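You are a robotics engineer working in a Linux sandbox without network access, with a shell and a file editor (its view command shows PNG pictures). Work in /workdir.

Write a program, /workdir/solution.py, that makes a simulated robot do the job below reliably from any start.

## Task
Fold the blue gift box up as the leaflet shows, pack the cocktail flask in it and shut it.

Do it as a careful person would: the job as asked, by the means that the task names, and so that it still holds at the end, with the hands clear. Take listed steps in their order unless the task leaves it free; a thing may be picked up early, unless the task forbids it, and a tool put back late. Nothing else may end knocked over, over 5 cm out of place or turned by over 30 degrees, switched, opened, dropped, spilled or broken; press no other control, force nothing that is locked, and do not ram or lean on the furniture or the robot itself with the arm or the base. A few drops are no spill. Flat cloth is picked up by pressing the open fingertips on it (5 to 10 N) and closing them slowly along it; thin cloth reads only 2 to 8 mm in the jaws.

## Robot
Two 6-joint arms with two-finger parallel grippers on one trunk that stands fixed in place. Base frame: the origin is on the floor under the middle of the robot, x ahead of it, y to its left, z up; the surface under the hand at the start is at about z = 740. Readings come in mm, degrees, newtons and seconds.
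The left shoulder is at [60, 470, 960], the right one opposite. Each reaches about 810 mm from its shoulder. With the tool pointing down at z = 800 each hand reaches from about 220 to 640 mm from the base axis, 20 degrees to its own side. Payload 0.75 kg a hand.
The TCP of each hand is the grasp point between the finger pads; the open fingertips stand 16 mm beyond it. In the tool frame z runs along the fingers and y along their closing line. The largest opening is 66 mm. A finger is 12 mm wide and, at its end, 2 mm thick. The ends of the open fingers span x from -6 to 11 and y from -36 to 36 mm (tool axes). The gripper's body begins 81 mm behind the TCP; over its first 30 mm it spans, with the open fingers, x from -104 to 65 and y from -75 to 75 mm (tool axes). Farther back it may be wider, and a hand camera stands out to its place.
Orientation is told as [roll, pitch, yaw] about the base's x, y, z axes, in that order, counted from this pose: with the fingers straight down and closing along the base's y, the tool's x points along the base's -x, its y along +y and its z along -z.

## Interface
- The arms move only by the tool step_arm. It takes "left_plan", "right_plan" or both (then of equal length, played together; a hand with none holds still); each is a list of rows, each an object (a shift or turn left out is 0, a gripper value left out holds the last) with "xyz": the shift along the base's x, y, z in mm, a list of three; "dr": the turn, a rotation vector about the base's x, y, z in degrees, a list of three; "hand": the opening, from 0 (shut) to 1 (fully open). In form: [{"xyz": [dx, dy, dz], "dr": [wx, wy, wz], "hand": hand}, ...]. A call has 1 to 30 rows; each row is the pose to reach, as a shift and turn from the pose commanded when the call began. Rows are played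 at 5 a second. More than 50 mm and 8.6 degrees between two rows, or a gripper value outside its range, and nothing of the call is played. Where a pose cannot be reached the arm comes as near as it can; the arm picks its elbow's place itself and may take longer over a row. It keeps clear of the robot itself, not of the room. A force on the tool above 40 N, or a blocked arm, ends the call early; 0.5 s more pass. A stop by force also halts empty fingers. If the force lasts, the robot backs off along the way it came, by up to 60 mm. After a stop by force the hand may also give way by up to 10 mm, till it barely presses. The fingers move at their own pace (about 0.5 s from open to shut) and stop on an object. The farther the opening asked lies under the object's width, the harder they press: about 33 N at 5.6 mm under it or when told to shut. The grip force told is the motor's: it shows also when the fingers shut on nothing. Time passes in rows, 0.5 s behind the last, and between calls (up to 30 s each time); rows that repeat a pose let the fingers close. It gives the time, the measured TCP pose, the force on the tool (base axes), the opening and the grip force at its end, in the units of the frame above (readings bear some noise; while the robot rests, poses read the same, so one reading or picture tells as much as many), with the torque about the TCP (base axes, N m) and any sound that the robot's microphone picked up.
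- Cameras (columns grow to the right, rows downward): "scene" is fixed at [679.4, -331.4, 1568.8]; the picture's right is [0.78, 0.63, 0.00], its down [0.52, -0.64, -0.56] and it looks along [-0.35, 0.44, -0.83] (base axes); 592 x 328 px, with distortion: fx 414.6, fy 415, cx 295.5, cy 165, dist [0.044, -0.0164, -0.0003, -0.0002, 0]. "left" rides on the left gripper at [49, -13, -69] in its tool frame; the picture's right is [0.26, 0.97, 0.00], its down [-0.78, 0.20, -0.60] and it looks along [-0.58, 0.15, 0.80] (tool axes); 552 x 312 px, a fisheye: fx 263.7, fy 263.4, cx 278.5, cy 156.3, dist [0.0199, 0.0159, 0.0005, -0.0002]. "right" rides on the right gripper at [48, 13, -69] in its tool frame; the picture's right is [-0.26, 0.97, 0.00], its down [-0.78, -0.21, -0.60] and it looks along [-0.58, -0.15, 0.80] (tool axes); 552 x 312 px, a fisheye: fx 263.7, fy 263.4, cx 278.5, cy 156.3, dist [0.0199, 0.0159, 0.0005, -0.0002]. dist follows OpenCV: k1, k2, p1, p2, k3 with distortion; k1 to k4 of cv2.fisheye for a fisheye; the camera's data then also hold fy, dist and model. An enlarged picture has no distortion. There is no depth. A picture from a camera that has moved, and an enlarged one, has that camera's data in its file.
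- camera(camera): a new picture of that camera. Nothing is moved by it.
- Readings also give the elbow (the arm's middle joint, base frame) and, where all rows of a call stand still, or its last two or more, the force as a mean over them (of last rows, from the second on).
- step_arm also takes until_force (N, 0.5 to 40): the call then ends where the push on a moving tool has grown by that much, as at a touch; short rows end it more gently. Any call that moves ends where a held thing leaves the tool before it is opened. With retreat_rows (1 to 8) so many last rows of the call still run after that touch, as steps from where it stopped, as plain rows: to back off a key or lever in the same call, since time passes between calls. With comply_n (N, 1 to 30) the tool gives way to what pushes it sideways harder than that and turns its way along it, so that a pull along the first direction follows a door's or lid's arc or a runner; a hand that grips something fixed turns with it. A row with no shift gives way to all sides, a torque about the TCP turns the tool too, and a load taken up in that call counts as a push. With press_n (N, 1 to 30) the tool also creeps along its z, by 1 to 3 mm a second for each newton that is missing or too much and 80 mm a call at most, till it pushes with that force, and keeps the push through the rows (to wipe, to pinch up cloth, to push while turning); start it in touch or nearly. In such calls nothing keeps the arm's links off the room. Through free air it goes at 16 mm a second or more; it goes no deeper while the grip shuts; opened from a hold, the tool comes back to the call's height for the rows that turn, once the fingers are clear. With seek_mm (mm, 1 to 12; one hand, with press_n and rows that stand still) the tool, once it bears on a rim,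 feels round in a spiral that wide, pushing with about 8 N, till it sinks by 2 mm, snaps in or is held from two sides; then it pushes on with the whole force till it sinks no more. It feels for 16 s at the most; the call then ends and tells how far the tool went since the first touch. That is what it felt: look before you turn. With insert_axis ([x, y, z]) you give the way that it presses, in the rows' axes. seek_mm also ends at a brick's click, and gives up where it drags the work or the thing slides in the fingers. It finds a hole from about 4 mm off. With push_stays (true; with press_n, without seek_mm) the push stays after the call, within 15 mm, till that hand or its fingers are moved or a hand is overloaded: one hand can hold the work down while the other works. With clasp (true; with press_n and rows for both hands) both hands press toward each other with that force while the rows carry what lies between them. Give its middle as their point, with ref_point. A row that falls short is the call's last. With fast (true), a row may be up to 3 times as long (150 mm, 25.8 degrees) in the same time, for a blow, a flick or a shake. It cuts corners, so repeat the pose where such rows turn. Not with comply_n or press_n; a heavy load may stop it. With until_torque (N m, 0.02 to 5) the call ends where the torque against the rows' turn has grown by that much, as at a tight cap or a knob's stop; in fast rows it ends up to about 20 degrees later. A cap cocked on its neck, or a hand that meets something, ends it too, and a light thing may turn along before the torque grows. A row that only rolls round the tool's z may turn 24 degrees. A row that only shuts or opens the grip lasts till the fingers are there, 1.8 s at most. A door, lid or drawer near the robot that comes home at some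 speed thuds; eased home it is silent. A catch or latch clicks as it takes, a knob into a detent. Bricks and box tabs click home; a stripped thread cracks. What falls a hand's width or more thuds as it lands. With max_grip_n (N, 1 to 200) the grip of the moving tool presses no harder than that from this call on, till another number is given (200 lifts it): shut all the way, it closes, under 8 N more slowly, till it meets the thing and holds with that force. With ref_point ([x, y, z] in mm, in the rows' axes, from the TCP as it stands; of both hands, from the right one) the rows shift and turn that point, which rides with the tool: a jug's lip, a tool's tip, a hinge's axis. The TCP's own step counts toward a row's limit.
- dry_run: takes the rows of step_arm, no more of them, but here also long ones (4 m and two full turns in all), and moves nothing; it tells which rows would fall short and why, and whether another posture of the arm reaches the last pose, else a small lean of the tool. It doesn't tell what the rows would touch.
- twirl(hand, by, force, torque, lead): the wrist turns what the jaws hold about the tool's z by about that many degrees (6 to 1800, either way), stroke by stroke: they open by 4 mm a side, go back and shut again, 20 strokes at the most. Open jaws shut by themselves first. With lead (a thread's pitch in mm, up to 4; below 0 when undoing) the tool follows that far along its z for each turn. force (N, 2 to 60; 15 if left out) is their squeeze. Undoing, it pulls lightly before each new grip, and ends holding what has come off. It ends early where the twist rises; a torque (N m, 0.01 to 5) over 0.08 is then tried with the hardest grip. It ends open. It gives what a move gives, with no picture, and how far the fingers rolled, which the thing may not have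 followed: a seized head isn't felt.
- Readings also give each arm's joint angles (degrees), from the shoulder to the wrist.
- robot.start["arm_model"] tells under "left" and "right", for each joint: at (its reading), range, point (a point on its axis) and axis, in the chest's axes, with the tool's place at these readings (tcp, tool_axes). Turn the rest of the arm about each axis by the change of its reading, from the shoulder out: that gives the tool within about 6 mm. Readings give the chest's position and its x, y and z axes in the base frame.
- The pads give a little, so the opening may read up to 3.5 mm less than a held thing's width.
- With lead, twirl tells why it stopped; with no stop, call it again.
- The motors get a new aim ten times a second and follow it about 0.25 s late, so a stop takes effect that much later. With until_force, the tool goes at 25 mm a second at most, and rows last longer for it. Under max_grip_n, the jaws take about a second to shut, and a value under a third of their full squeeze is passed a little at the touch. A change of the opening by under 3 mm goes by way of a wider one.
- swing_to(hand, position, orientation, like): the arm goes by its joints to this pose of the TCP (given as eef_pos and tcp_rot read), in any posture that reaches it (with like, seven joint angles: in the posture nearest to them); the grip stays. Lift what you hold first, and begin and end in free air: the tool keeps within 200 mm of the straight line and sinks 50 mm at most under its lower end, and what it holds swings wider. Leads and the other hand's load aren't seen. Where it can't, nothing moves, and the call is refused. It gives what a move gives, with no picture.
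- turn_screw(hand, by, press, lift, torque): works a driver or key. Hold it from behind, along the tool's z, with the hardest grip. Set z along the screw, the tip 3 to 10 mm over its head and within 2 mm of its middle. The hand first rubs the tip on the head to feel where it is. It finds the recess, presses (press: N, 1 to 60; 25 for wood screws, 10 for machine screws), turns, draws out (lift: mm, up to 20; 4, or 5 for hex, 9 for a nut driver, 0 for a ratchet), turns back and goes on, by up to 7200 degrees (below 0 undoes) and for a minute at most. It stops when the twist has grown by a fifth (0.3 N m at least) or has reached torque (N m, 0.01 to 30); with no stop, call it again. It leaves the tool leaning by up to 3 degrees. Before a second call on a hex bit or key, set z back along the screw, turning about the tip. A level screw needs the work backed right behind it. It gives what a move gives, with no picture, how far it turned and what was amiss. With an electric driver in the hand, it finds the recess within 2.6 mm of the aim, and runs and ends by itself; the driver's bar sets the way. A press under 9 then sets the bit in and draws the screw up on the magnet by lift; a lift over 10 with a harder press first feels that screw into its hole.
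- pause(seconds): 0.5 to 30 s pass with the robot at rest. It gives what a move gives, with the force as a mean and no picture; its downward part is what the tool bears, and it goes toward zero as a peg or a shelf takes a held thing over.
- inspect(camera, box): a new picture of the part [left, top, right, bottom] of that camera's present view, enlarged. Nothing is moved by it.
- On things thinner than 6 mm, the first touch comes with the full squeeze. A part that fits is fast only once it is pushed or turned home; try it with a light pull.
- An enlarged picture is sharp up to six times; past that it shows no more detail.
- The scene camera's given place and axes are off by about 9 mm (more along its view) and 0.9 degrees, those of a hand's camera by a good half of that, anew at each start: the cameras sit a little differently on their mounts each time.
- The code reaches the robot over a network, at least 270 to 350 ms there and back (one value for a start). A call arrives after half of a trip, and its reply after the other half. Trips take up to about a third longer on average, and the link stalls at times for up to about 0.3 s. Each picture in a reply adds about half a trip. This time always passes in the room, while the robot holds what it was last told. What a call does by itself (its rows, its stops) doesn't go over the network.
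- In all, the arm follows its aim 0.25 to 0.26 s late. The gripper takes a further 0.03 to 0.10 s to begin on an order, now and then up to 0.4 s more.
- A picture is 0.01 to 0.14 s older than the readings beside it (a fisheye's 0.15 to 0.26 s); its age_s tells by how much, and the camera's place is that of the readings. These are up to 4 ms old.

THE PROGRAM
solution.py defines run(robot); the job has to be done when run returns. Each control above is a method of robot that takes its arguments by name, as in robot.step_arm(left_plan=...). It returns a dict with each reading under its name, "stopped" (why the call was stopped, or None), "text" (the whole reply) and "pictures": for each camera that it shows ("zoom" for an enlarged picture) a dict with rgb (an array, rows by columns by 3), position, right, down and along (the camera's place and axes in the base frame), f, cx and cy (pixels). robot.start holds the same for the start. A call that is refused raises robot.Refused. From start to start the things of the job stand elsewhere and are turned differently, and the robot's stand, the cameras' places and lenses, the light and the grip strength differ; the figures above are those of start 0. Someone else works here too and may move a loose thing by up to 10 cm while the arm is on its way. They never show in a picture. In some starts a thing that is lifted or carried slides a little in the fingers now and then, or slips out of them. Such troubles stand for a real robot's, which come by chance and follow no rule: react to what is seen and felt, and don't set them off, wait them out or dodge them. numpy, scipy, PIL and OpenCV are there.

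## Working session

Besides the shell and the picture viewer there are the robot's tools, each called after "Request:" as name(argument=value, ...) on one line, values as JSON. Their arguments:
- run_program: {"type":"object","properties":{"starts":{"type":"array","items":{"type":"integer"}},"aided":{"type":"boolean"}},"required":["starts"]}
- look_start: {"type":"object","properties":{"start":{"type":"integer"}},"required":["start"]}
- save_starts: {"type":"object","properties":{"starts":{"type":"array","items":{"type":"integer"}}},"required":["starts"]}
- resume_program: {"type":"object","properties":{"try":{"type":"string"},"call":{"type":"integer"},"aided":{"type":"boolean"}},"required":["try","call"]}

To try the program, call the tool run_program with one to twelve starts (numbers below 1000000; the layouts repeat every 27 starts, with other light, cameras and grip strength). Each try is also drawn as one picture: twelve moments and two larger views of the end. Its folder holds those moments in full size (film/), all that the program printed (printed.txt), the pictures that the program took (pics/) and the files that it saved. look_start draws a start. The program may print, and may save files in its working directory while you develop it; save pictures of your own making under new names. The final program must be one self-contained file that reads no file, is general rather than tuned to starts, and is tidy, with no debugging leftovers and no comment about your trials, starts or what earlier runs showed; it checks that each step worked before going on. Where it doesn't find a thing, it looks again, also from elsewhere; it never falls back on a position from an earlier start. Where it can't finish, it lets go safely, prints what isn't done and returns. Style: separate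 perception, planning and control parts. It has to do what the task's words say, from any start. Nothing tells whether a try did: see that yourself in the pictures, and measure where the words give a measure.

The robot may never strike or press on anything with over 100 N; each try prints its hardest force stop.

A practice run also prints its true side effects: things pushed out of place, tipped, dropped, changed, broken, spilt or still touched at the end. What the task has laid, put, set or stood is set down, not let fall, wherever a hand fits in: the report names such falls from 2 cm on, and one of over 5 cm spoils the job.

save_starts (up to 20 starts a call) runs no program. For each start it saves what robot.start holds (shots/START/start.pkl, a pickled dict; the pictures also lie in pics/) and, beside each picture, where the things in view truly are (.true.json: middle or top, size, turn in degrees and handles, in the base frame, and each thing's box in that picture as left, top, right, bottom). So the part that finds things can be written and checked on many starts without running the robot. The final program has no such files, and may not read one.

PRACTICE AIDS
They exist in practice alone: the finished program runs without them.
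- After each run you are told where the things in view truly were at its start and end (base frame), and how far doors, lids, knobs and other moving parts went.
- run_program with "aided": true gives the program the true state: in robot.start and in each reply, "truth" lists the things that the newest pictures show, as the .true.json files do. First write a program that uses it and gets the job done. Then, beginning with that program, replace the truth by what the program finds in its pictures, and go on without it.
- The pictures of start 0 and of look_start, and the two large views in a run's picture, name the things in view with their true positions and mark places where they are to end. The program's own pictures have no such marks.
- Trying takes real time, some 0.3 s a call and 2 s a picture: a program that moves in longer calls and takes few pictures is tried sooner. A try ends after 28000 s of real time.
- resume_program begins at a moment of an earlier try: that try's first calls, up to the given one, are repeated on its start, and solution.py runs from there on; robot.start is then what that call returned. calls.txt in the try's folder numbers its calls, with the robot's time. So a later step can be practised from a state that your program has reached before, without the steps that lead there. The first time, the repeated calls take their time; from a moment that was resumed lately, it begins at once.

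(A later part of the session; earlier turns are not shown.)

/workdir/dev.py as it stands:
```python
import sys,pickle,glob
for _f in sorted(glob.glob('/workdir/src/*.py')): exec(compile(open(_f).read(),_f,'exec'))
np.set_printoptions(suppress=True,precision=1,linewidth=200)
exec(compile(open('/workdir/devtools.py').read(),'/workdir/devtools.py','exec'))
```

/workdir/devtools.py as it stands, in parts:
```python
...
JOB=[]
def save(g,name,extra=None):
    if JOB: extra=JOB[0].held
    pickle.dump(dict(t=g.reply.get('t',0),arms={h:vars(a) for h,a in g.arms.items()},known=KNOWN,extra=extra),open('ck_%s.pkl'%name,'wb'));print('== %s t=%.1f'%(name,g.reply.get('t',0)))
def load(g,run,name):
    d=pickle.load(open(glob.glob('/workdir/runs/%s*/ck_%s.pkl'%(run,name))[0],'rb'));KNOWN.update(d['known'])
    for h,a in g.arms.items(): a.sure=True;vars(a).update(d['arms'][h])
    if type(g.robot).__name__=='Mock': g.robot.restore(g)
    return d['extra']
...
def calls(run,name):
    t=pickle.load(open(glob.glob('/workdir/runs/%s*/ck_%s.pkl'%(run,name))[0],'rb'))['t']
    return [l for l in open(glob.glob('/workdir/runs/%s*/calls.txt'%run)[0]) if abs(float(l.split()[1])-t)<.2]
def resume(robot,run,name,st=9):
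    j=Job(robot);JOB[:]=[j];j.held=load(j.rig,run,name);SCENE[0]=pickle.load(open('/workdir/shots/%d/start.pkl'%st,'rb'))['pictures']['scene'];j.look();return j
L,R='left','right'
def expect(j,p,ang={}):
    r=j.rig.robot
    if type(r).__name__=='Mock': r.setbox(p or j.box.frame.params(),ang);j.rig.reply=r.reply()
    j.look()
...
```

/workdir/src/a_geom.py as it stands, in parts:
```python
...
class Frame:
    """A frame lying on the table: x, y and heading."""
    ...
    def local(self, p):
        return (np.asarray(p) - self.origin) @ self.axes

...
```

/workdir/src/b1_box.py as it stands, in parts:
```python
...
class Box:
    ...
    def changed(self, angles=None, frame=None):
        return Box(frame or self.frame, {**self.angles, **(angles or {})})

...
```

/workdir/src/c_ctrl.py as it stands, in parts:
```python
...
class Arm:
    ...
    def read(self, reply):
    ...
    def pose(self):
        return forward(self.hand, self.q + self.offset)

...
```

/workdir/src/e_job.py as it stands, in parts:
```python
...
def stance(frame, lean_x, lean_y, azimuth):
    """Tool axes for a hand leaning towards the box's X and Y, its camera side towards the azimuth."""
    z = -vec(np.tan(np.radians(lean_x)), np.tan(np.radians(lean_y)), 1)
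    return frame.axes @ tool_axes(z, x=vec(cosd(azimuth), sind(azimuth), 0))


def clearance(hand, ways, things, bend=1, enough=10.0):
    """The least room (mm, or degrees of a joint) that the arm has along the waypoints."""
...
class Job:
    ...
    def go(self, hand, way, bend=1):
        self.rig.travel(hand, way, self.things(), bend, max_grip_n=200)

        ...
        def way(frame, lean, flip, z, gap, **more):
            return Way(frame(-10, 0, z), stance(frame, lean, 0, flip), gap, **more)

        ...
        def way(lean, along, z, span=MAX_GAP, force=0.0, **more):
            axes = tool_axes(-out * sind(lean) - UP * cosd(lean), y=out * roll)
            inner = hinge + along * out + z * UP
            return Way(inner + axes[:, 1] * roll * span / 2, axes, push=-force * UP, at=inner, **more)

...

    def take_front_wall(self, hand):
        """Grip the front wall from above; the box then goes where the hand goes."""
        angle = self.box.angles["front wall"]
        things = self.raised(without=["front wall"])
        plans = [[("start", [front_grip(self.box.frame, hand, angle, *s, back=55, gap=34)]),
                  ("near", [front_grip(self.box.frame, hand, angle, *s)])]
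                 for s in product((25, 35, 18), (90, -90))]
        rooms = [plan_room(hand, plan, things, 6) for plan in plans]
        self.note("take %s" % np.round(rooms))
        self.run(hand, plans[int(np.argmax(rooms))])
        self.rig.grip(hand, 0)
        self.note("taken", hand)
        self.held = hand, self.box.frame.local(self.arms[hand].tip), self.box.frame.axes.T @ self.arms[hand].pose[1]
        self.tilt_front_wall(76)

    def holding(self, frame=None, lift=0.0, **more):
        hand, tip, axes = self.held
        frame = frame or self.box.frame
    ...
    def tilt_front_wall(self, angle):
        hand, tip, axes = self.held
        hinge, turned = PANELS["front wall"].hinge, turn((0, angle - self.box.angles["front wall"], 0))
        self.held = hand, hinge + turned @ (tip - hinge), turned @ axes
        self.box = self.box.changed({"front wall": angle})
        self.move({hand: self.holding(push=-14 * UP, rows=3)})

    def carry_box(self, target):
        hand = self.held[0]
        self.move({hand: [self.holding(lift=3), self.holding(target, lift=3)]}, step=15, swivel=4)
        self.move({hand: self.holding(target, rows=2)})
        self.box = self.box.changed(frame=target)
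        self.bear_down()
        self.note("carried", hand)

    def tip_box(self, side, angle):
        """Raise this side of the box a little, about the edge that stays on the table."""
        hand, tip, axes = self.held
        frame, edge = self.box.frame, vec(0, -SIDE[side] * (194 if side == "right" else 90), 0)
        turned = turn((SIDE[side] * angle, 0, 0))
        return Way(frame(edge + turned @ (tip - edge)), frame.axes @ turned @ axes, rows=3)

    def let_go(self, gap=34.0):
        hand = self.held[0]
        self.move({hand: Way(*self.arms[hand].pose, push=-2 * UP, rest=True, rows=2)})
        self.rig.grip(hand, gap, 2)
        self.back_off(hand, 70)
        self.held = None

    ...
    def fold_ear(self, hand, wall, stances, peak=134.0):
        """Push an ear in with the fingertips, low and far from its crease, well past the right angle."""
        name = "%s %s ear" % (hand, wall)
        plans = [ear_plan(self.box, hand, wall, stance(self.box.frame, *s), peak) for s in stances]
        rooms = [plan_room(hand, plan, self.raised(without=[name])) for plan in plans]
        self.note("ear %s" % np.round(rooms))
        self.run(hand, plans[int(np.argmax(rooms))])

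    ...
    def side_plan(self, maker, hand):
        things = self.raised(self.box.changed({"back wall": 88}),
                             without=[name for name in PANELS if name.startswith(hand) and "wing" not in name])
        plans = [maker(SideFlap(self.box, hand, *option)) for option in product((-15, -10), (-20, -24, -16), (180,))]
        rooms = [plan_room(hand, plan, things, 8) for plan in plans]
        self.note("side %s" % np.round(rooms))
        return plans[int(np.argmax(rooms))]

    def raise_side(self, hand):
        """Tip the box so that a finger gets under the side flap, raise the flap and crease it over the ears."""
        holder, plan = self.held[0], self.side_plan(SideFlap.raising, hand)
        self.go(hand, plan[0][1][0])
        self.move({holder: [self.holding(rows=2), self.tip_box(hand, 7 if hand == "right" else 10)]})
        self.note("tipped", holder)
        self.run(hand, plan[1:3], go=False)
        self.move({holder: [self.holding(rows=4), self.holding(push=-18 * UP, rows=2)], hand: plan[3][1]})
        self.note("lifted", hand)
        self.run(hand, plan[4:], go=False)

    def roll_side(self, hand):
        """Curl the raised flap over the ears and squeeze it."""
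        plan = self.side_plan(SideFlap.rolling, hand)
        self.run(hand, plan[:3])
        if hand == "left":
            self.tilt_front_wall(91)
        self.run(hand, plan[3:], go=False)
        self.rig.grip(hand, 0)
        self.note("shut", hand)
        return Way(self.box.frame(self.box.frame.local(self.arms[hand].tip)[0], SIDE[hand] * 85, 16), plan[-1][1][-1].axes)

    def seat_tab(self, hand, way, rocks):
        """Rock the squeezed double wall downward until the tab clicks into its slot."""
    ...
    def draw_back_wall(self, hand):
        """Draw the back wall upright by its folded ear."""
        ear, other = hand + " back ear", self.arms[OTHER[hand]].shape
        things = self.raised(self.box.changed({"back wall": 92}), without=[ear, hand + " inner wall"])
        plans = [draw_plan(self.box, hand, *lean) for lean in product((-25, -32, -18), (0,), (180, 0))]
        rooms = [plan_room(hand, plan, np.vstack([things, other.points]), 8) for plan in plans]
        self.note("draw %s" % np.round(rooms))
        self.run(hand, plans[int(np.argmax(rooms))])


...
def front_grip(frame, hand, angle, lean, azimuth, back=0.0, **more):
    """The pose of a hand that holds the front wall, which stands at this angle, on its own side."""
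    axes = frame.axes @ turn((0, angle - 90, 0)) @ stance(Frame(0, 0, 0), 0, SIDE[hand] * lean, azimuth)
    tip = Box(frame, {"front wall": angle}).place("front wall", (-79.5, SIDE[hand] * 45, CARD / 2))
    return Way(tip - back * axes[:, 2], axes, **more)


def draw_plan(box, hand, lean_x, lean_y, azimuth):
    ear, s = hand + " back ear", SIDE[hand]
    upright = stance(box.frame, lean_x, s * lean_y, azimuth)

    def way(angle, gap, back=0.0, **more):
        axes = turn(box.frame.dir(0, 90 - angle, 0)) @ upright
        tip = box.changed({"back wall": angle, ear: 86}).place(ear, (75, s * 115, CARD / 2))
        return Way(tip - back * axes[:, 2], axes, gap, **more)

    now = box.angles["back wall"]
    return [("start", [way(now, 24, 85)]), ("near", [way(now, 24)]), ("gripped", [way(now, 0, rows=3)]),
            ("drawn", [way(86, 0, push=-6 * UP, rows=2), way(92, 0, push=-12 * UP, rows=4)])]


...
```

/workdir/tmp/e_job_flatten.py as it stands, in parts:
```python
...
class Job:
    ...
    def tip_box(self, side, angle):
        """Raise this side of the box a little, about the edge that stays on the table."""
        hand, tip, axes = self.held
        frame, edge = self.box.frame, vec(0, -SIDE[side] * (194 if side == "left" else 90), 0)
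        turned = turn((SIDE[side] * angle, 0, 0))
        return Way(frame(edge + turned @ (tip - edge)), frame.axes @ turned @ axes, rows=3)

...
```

```bash
cd /workdir; head -105 runs/060_start9/printed.txt | cut -c1-160 | grep -v "^\(near\|tilt\|held\|eased\)"
```

```text
stance (-15, -25, 90) [ 10.   1.  -5. -99. -99. -99. -99.  -7.  -2. -99. -99. -99.]  lbe=25 box 315 94 742 h3 t0 
in [ 89.2 102.7  20.4] e[-0.1  0.  -0.6] 0.3 F[2. 0. 4.] g49.8 
gripped [88.9 98.6 21.8] e[4.1 2.9 5.5] 1.4 F[ 3.  3. 14.] g2.2 lbe=50 
raised [ 64.5 106.8  36.6] e[5.4 3.5 2.9] 2.8 F[1. 4. 7.] g2.5 bw=66 lbe=9 
over [44.3 92.4 41.9] e[ 6.1 -1.7  6.6] 1.3 F[ 5. -1.  6.] g2.0 bw=137 lbe=-69 box 307 93 741 h0 t0 
back [ 58.  103.2  38.6] e[3.9 1.6 1.8] 1.5 F[2. 0. 8.] g2.0 bw=106 lbe=-36 lfe=2 low=2 box 297 98 745 h-6 t2 
off  bw=80 lbe=-34 low=0 box 293 99 741 h-4 t0 
== back t=106.9
slid [  1.  184.2   3.3] e[ -2.7 -10.9  -0.7] 1.1 F[-10.  -2.  17.] g64.7 bw=72 lbe=-25 lfe=0 box 405 95 742 h-19 t0 
insisted [  1.9 193.1   4.1] e[-1.3 -2.5 -1.2] 0.5 F[-7.  1.  2.] g66.1 bw=73 lbe=-29 box 412 104 742 h-19 t0 
moved  
slid [ -4.7 184.    3.4] e[-3.7 -0.  -0.6] 0.8 F[-13.   2.  18.] g64.7 lbe=-28 low=-2 box 413 104 742 h-19 t0 
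insisted [ -4.3 183.7   3.7] e[-2.9 -1.5 -1.7] 0.7 F[ 8. -1.  2.] g65.8 box 417 102 742 h-19 t0 
moved  
down -13.9 [-71.2 103.7   1.6] e[0.3 1.6 0.2] 0.2 F[-1. -0. 23.] g66.1 lbe=-30 box 417 102 742 h-19 t1 
shut -13.5 8 [-71.3 101.1   1.5] e[ 0.  -0.4  0.1] 0.2 F[ 4. -1. 25.] g60.2 box 417 103 742 h-19 t1 
let go  lbe=-32 lfe=26 box 415 103 742 h-18 t1 
== pinch t=163.4
stance (-25, -35, 90) [-99.   3.   2. -99.   3.  -0. -99. -99. -99. -99.  -3.  -1.   4.  -3.  -2. -99. -99. -99.]  
in [-89.6 104.3  19.5] e[-0.6 -0.2  0.2] 0.2 F[-4.  2.  5.] g45.1 
gripped [-87.3 101.6  18.6] e[-1.5  4.5  3.4] 0.8 F[-18.  10.  20.] g2.2 lfe=46 box 415 101 741 h-19 t0 
raised [-61.8 106.5  38.5] e[-0.7  3.3  4.2] 2.2 F[-14.   4.  12.] g4.2 fw=57 lfe=18 rfe=-9 box 416 100 741 h-19 t0 
over [-27.6 104.7  35.4] e[6.5 1.5 6. ] 1.8 F[-3.  1. 12.] g2.2 bw=80 fw=138 lbe=-34 lfe=-28 rfe=-3 box 426 99 742 h-14 t0 
back [-44.7 106.3  39.2] e[2.5 0.5 4.1] 0.8 F[6. 1. 1.] g2.0 bw=79 fw=107 lfe=-18 low=2 box 429 100 744 h-11 t2 
off  fw=83 lfe=-3 low=0 box 430 100 742 h-10 t0 
== front t=234.8
take [6. 6. 2. 2. 6. 6.]  
taken [-53.8  43.3  29.9] e[ 0.2 -2.   0.6] 0.2 F[-6.  2.  4.] g2.0 fw=82 box 429 100 742 h-10 t0 
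carried [-58.1  43.7  27.9] e[-0.9 -0.8 -1.4] 1.7 F[ 2. -2. 14.] g2.2 bw=78 fw=74 lbe=-33 box 408 67 742 h-1 t1 
== takenright t=254.0
ear [10.  0. 10.]  
half [ -25.5 -103.    14.9] e[ 0.2 -1.4 -2.1] 0.8 F[-7. -7.  4.] g0.0 rfe=63 box 408 67 742 h-1 t0 
in [-32.2 -66.3  13.8] e[-4.2 -0.9 -3.2] 0.3 F[-5. -8.  3.] g0.0 rfe=146 box 408 68 742 h-1 t0 
off [ -18.7 -142.8   50.6] e[ 1.1 -1.  -1. ] 0.5 F[ 7.  5. -7.] g0.0 rfe=85 
ear [ 6.  9. 10.]  
half [  23.3 -100.3   16.8] e[-1.4  1.1 -0.2] 0.3 F[-1. -4. -0.] g0.0 bw=83 rbe=73 box 408 68 742 h-1 t1 
in [ 27.3 -67.1  16.6] e[ 0.5 -2.  -0.4] 0.5 F[-6. -7.  5.] g0.0 bw=77 fw=73 rbe=131 box 408 68 742 h-1 t0 
off [  21.3 -145.6   48.9] e[1.4 0.4 1.4] 0.4 F[ 6.  6. -7.] g0.0 rbe=75 box 408 68 742 h-1 t0 
== earsright t=286.2
side [8. 8. 7. 8. 8. 8.]  
tipped [-57.9  44.2  45.3] e[ 0.9  0.6 -2.2] 0.4 F[ 6. -6. -5.] g2.0 lbe=-32 low=2 box 407 70 762 h-2 t7 
under [ -14.4 -152.2   34.9] e[ 0.4 -0.6 -1.1] 0.3 F[-3. -5.  5.] g65.8 
lifted [ -14.4 -145.    50. ] e[ 1. -1. -2.] 0.4 F[-0. -1. -8.] g65.8 fw=76 lbe=-33 riw=6 row=14 rwt=7 low=0 box 408 68 743 h-1 t2 
half [ -14.4 -118.3   90.3] e[1.4 0.5 0.2] 0.3 F[ 0. -2. -7.] g65.8 fw=75 row=48 box 408 68 742 h-1 t1 
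up [-12.  -60.5 110.3] e[3.  1.9 1.3] 0.6 F[-5. -9.  3.] g65.8 bw=75 rbe=90 rfe=90 riw=5 row=90 
curl [-11.5 -36.8  99.8] e[3.3 2.6 2.1] 1.1 F[ -6. -10.   4.] g65.8 rbe=109 rfe=108 riw=12 row=95 rwt=36 
curl [-12.2 -29.7  76.8] e[2.7 1.9 2.6] 1.3 F[ 1. -2.  6.] g65.2 rbe=103 rfe=104 riw=34 row=93 rwt=64 
wait [-12.1 -28.5  77.3] e[2.9 2.8 3. ] 1.4 F[2. 2. 2.] g65.5 rfe=103 riw=32 row=92 rwt=65 
loose [ -12.3 -115.3   89.3] e[ 3.4 -0.1  0.5] 0.8 F[ 7.  7. -6.] g65.8 lbe=-32 rbe=75 rfe=85 riw=15 row=51 rwt=35 
away [ -12.1 -168.5  116.6] e[ 3.9 -1.3  2.1] 0.8 F[ 6.  6. -5.] g65.8 
== raisedright t=310.2
take [  6.   6. -99. -99.   6.   6.]  lbe=-31 box 407 67 742 h-2 t0 
taken [-58.7 -48.1  26.4] e[ 2.9 -2.9 -2.1] 0.9 F[-4. -7.  3.] g2.0 fw=75 box 410 68 742 h-1 t0 
carried [-58.9 -48.5  25.7] e[-2.9  0.3 -0.7] 1.0 F[ 2.  4. 18.] g2.0 lbe=-32 box 410 97 742 h-2 t1 
== takenleft t=332.9
ear [10. 10. 10.]  
half [-23.2 100.6  18.7] e[ 2.2 -1.3  1.7] 0.4 F[-6.  3.  3.] g0.0 lfe=63 
in [-31.5  62.5  15.5] e[-3.8 -3.1 -1.5] 0.7 F[ 7. -2. -3.] g0.0 lfe=151 
off [-19.5 140.7  52.7] e[ 0.2 -1.1  1. ] 0.3 F[ 7. -2. -6.] g0.0 lfe=88 
ear [ 7. 10. 10.]  
half [21.7 99.7 14.2] e[-3.7 -1.6 -2.8] 0.6 F[ 6. -1. -8.] g0.0 fw=74 lbe=68 row=49 
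in [26.1 63.2 14.6] e[-0.9 -2.2 -2.4] 0.3 F[-6.  3.  4.] g0.0 bw=63 lbe=122 box 410 96 742 h-2 t0 
off [ 16.3 146.1  46.1] e[-0.5 -0.4 -0.5] 0.4 F[ 6. -2. -7.] g0.0 bw=62 lbe=70 box 410 95 742 h-2 t0 
== earsleft t=365.5
side [7. 8. 8. 8. 8. 8.]  
tipped [-58.4 -47.8  31.5] e[ 5.8 -2.6 -1.9] 2.0 F[ 5. 10. -6.] g2.0 Q[  0.   0.  -0. -12.  -0.  11.] bw=63 box 419 91 756 h-3 t9 
under [-28.1 155.9  36.2] e[-0.9 -0.6  0.2] 0.2 F[-4.  2.  4.] g66.1 box 419 90 757 h-3 t10 
lifted [-19.2 144.3  50.5] e[-1.   0.6 -1.4] 0.3 F[ 6.  1. -8.] g66.1 fw=75 liw=6 low=14 lwt=7 box 414 95 743 h-2 t1 
half [-18.  117.7  91.3] e[ 0.6 -1.2  1.3] 0.5 F[-0.  1. -8.] g66.1 fw=74 low=47 rwt=34 box 414 95 742 h-2 t0 
up [-18.3  61.1 110.1] e[-0.2 -1.6  1.1] 0.5 F[-5.  5.  3.] g66.1 lbe=89 lfe=89 low=88 box 414 95 742 h-2 t1 
curl [-18.1  35.4 100.8] e[ 0.5 -4.2  3.1] 0.7 F[-4.  6.  6.] g66.1 fw=73 lbe=106 lfe=121 liw=12 low=98 lwt=26 box 414 95 742 h-2 t0 
curl [-20.5  27.3  76.3] e[-1.9 -4.4  2. ] 0.9 F[ 3. -0.  6.] g65.5 lbe=108 lfe=110 liw=32 low=95 lwt=62 
wait [-20.7  28.   75.4] e[-2.  -3.7  1.1] 0.8 F[-1. -0.  1.] g65.5 fw=74 lbe=107 lfe=109 low=94 lwt=64 
loose [-19.2 116.3  88.1] e[-0.4  0.5 -0.6] 0.4 F[-0. -1.  4.] g66.1 lbe=70 lfe=88 liw=15 low=52 lwt=34 
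away [-18.7 167.3 115.6] e[ 0.1 -0.4  1. ] 0.5 F[ 7. -2. -6.] g66.1 
== raisedleft t=389.4
side [ 4.  6. -5. -0.  6. -8.]  
up again [-8.3 83.  59.2] e[ 1.7 -2.7  3.1] 0.4 F[-3.  4.  4.] g25.8 lbe=93 lfe=92 liw=16 low=90 lwt=41 
bend [-9.3 81.2 55.7] e[ 0.7 -1.6  2.2] 0.6 F[ 2.  1. -1.] g26.3 fw=93 lfe=90 liw=23 low=89 lwt=56 rfe=88 box 414 96 741 h-2 t0 
bend [-9.  79.9 51.2] e[ 1.1 -2.2  1.3] 1.1 F[-5.  6. 13.] g26.3 fw=92 lbe=99 liw=39 low=91 lwt=64 
```

```bash
cd /workdir
python - <<'E'
s=open('src/e_job.py').read()
s=s.replace('''    def take_front_wall(self, hand):''','''    def take_front_wall(self, hand, target, tip):''')
s=s.replace('''        plans = [[("start", [front_grip(self.box.frame, hand, angle, *s, back=55, gap=34)]),
                  ("near", [front_grip(self.box.frame, hand, angle, *s)])]
                 for s in product((25, 35, 18), (90, -90))]
        rooms = [plan_room(hand, plan, things, 6) for plan in plans]
''','''        options = list(product((20, 26, 14, 34), (90, -90)))
        plans = [[("start", [front_grip(self.box.frame, hand, angle, *s, back=55, gap=34)]),
                  ("near", [front_grip(self.box.frame, hand, angle, *s)])] for s in options]
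        rooms = [min(plan_room(hand, plan, things, 6),
                     clearance(hand, [plan[1][1][0]] + [front_grip(target, hand, a, s[0] + more, s[1])
                                                        for a, more in ((76, 0), (76, tip), (93, 0))], [], enough=12) - 6)
                 for s, plan in zip(options, plans)]
''')
s=s.replace('''        self.tilt_front_wall(76)

''','''        self.tilt_front_wall(76)
        self.carry_box(target)

''')
s=s.replace('''(194 if side == "right" else 90)''','''(194 if side == "left" else 90)''').replace('7 if hand == "right" else 10','7 if hand == "left" else 10')
s=s.replace('''self.box.changed({"back wall": 88}),
                             without=[name for name in PANELS if name.startswith(hand)''','''self.box.changed({"back wall": 92}),
                             without=[name for name in PANELS if name.startswith(hand)''')
s=s.replace("product((-15, -10), (-20, -24, -16), (180,))]","((-15, -20, 180), (-10, -24, 180), (-8, -12, 0), (-5, -18, 0))]")
s=s.replace('''        self.run(hand, plan[:3])
        if hand == "left":
            self.tilt_front_wall(91)
        self.run(hand, plan[3:], go=False)
''','''        self.run(hand, plan[:2])
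        if first:
            self.tilt_front_wall(93)
            self.let_go()
            self.draw_back_wall(OTHER[hand])
        self.run(hand, plan[2:], go=False)
''').replace("def roll_side(self, hand):","def roll_side(self, hand, first):")
s=s.replace('''        self.run(hand, plans[int(np.argmax(rooms))])


def plan_room''','''        self.run(hand, plans[int(np.argmax(rooms))])
        self.attach(hand)

    def attach(self, hand):
        self.held = hand, self.box.frame.local(self.arms[hand].tip), self.box.frame.axes.T @ self.arms[hand].pose[1]


def plan_room''')
s=s.replace('''        self.held = hand, self.box.frame.local(self.arms[hand].tip), self.box.frame.axes.T @ self.arms[hand].pose[1]
        self.tilt_front_wall(76)''','''        self.attach(hand)
        self.tilt_front_wall(76)''')
s=s.replace("way(92, 0, push=-12 * UP, rows=4)","way(92, 0, push=-15 * UP, rows=3)")
open('src/e_job.py','w').write(s)
s=open('devtools.py').read()
s=s.replace("if JOB: extra=JOB[0].held\n","if JOB: extra=JOB[0].held,extra\n").replace("j.held=load(j.rig,run,name);","j.held,j.extra=load(j.rig,run,name) or (None,None);")
s=s.replace("def save(g,name,extra=None):\n","def save(g,name,extra=None):\n    if isinstance(extra,Way): extra=(extra.tip,extra.axes)\n")
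open('devtools.py','w').write(s)
E
python -c "
exec(open('dev.py').read())
print(calls('060','front'))
d=pickle.load(open('runs/060_start9/ck_front.pkl','rb'));print(d['extra'])"
cat > solution.py <<'E'
exec(open('/workdir/dev.py').read())
ROCK=((6,0),(14,10),(14,-6),(18,0),(20,10),(20,-8),(24,0),(24,12),(26,0))
def run(robot):
    j=resume(robot,'060','front');g=j.rig;expect(j,(430,100,-10),{'back wall':80,'left back ear':-30,'front wall':83})
    for h,P in ((L,(410,95,-3)),(R,(405,70,0))):
        s=SIDE[h];j.take_front_wall(OTHER[h],Frame(*P),10);expect(j,P,{'front wall':76});save(g,'taken'+h)
        j.fold_ear(h,'front',[(10,s*39,-s*153),(10,s*40,-s*11),(5,s*45,-s*11)]);expect(j,None,{h+' front ear':82})
        j.fold_ear(h,'back',[(-20,s*48,180),(-15,s*48,180),(-9,s*47,-s*166)]);expect(j,None,{h+' back ear':82});save(g,'ears'+h)
        j.raise_side(h);expect(j,None,{h+' outer wall':48,h+' wall top':34,h+' inner wall':15});save(g,'raised'+h)
        if h==L: j.let_go();j.go(R,Way(j.box.frame(-20,-190,110),stance(j.box.frame,0,-30,180)));j.look()
    w=j.roll_side(R,True);save(g,'shutr',w)
    if not j.seat_tab(R,w,ROCK): return
    expect(j,None,{'right outer wall':90,'right wall top':85,'right inner wall':95,'back wall':86})
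    j.let_go(24);j.look();j.attach(R);j.carry_box(Frame(400,85,0));expect(j,(400,85,0));save(g,'right')
    w=j.roll_side(L,False);save(g,'shutl',w)
    if not j.seat_tab(L,w,ROCK): return
    j.let_go(24);j.look();j.attach(L);save(g,'left')
E
python mock.py 9 | cut -c1-150 | grep  "^\(take\|side\|ear\|draw\|==\|MOCK\)"
```

```text
['82 234.8 s step_arm\n']
None
take [ 3.  3. -4. -4.  2.  6. -3. -3.]  bw=80 fw=83 lbe=-30 box 430 100 741 h-10 t0 
taken [-54.9 -45.   29.2] e[-0.  -0.  -0.1] 0.0 F[0. 0. 0.] g0.0 
== takenleft t=13.1
ear [10. 10. 10.]  fw=76 box 410 95 741 h-3 t0 
ear [ 4.  7. 10.]  lfe=82 
== earsleft t=52.4
side [ 8.  7. -2. -0.]  lbe=82 
== raisedleft t=76.2
take [  -3.   -3.   -5.   -5.   -4.   -4. -105.    1.]  liw=15 low=48 lwt=34 
taken [-58.2  45.   28.7] e[ 0. -0. -0.] 0.0 F[0. 0. 0.] g0.0 
== takenright t=97.1
ear [10.  0. 10.]  box 405 70 741 h0 t0 
ear [ 4.  7. 10.]  rfe=82 
== earsright t=129.5
side [  7.   8. -99. -99.]  rbe=82 
== raisedright t=153.3
side [ -7.  -1. -99. -99.]  riw=15 row=48 rwt=34 
draw [-14. -10. -11.  -5. -13. -11.]  
drawn [ 9.5 96.3  4.2] e[-11.2   9.2 -19.7] 3.2 F[0. 0. 0.] g0.0 
== shutr t=191.4
MOCK done: 107 calls 207 s
```

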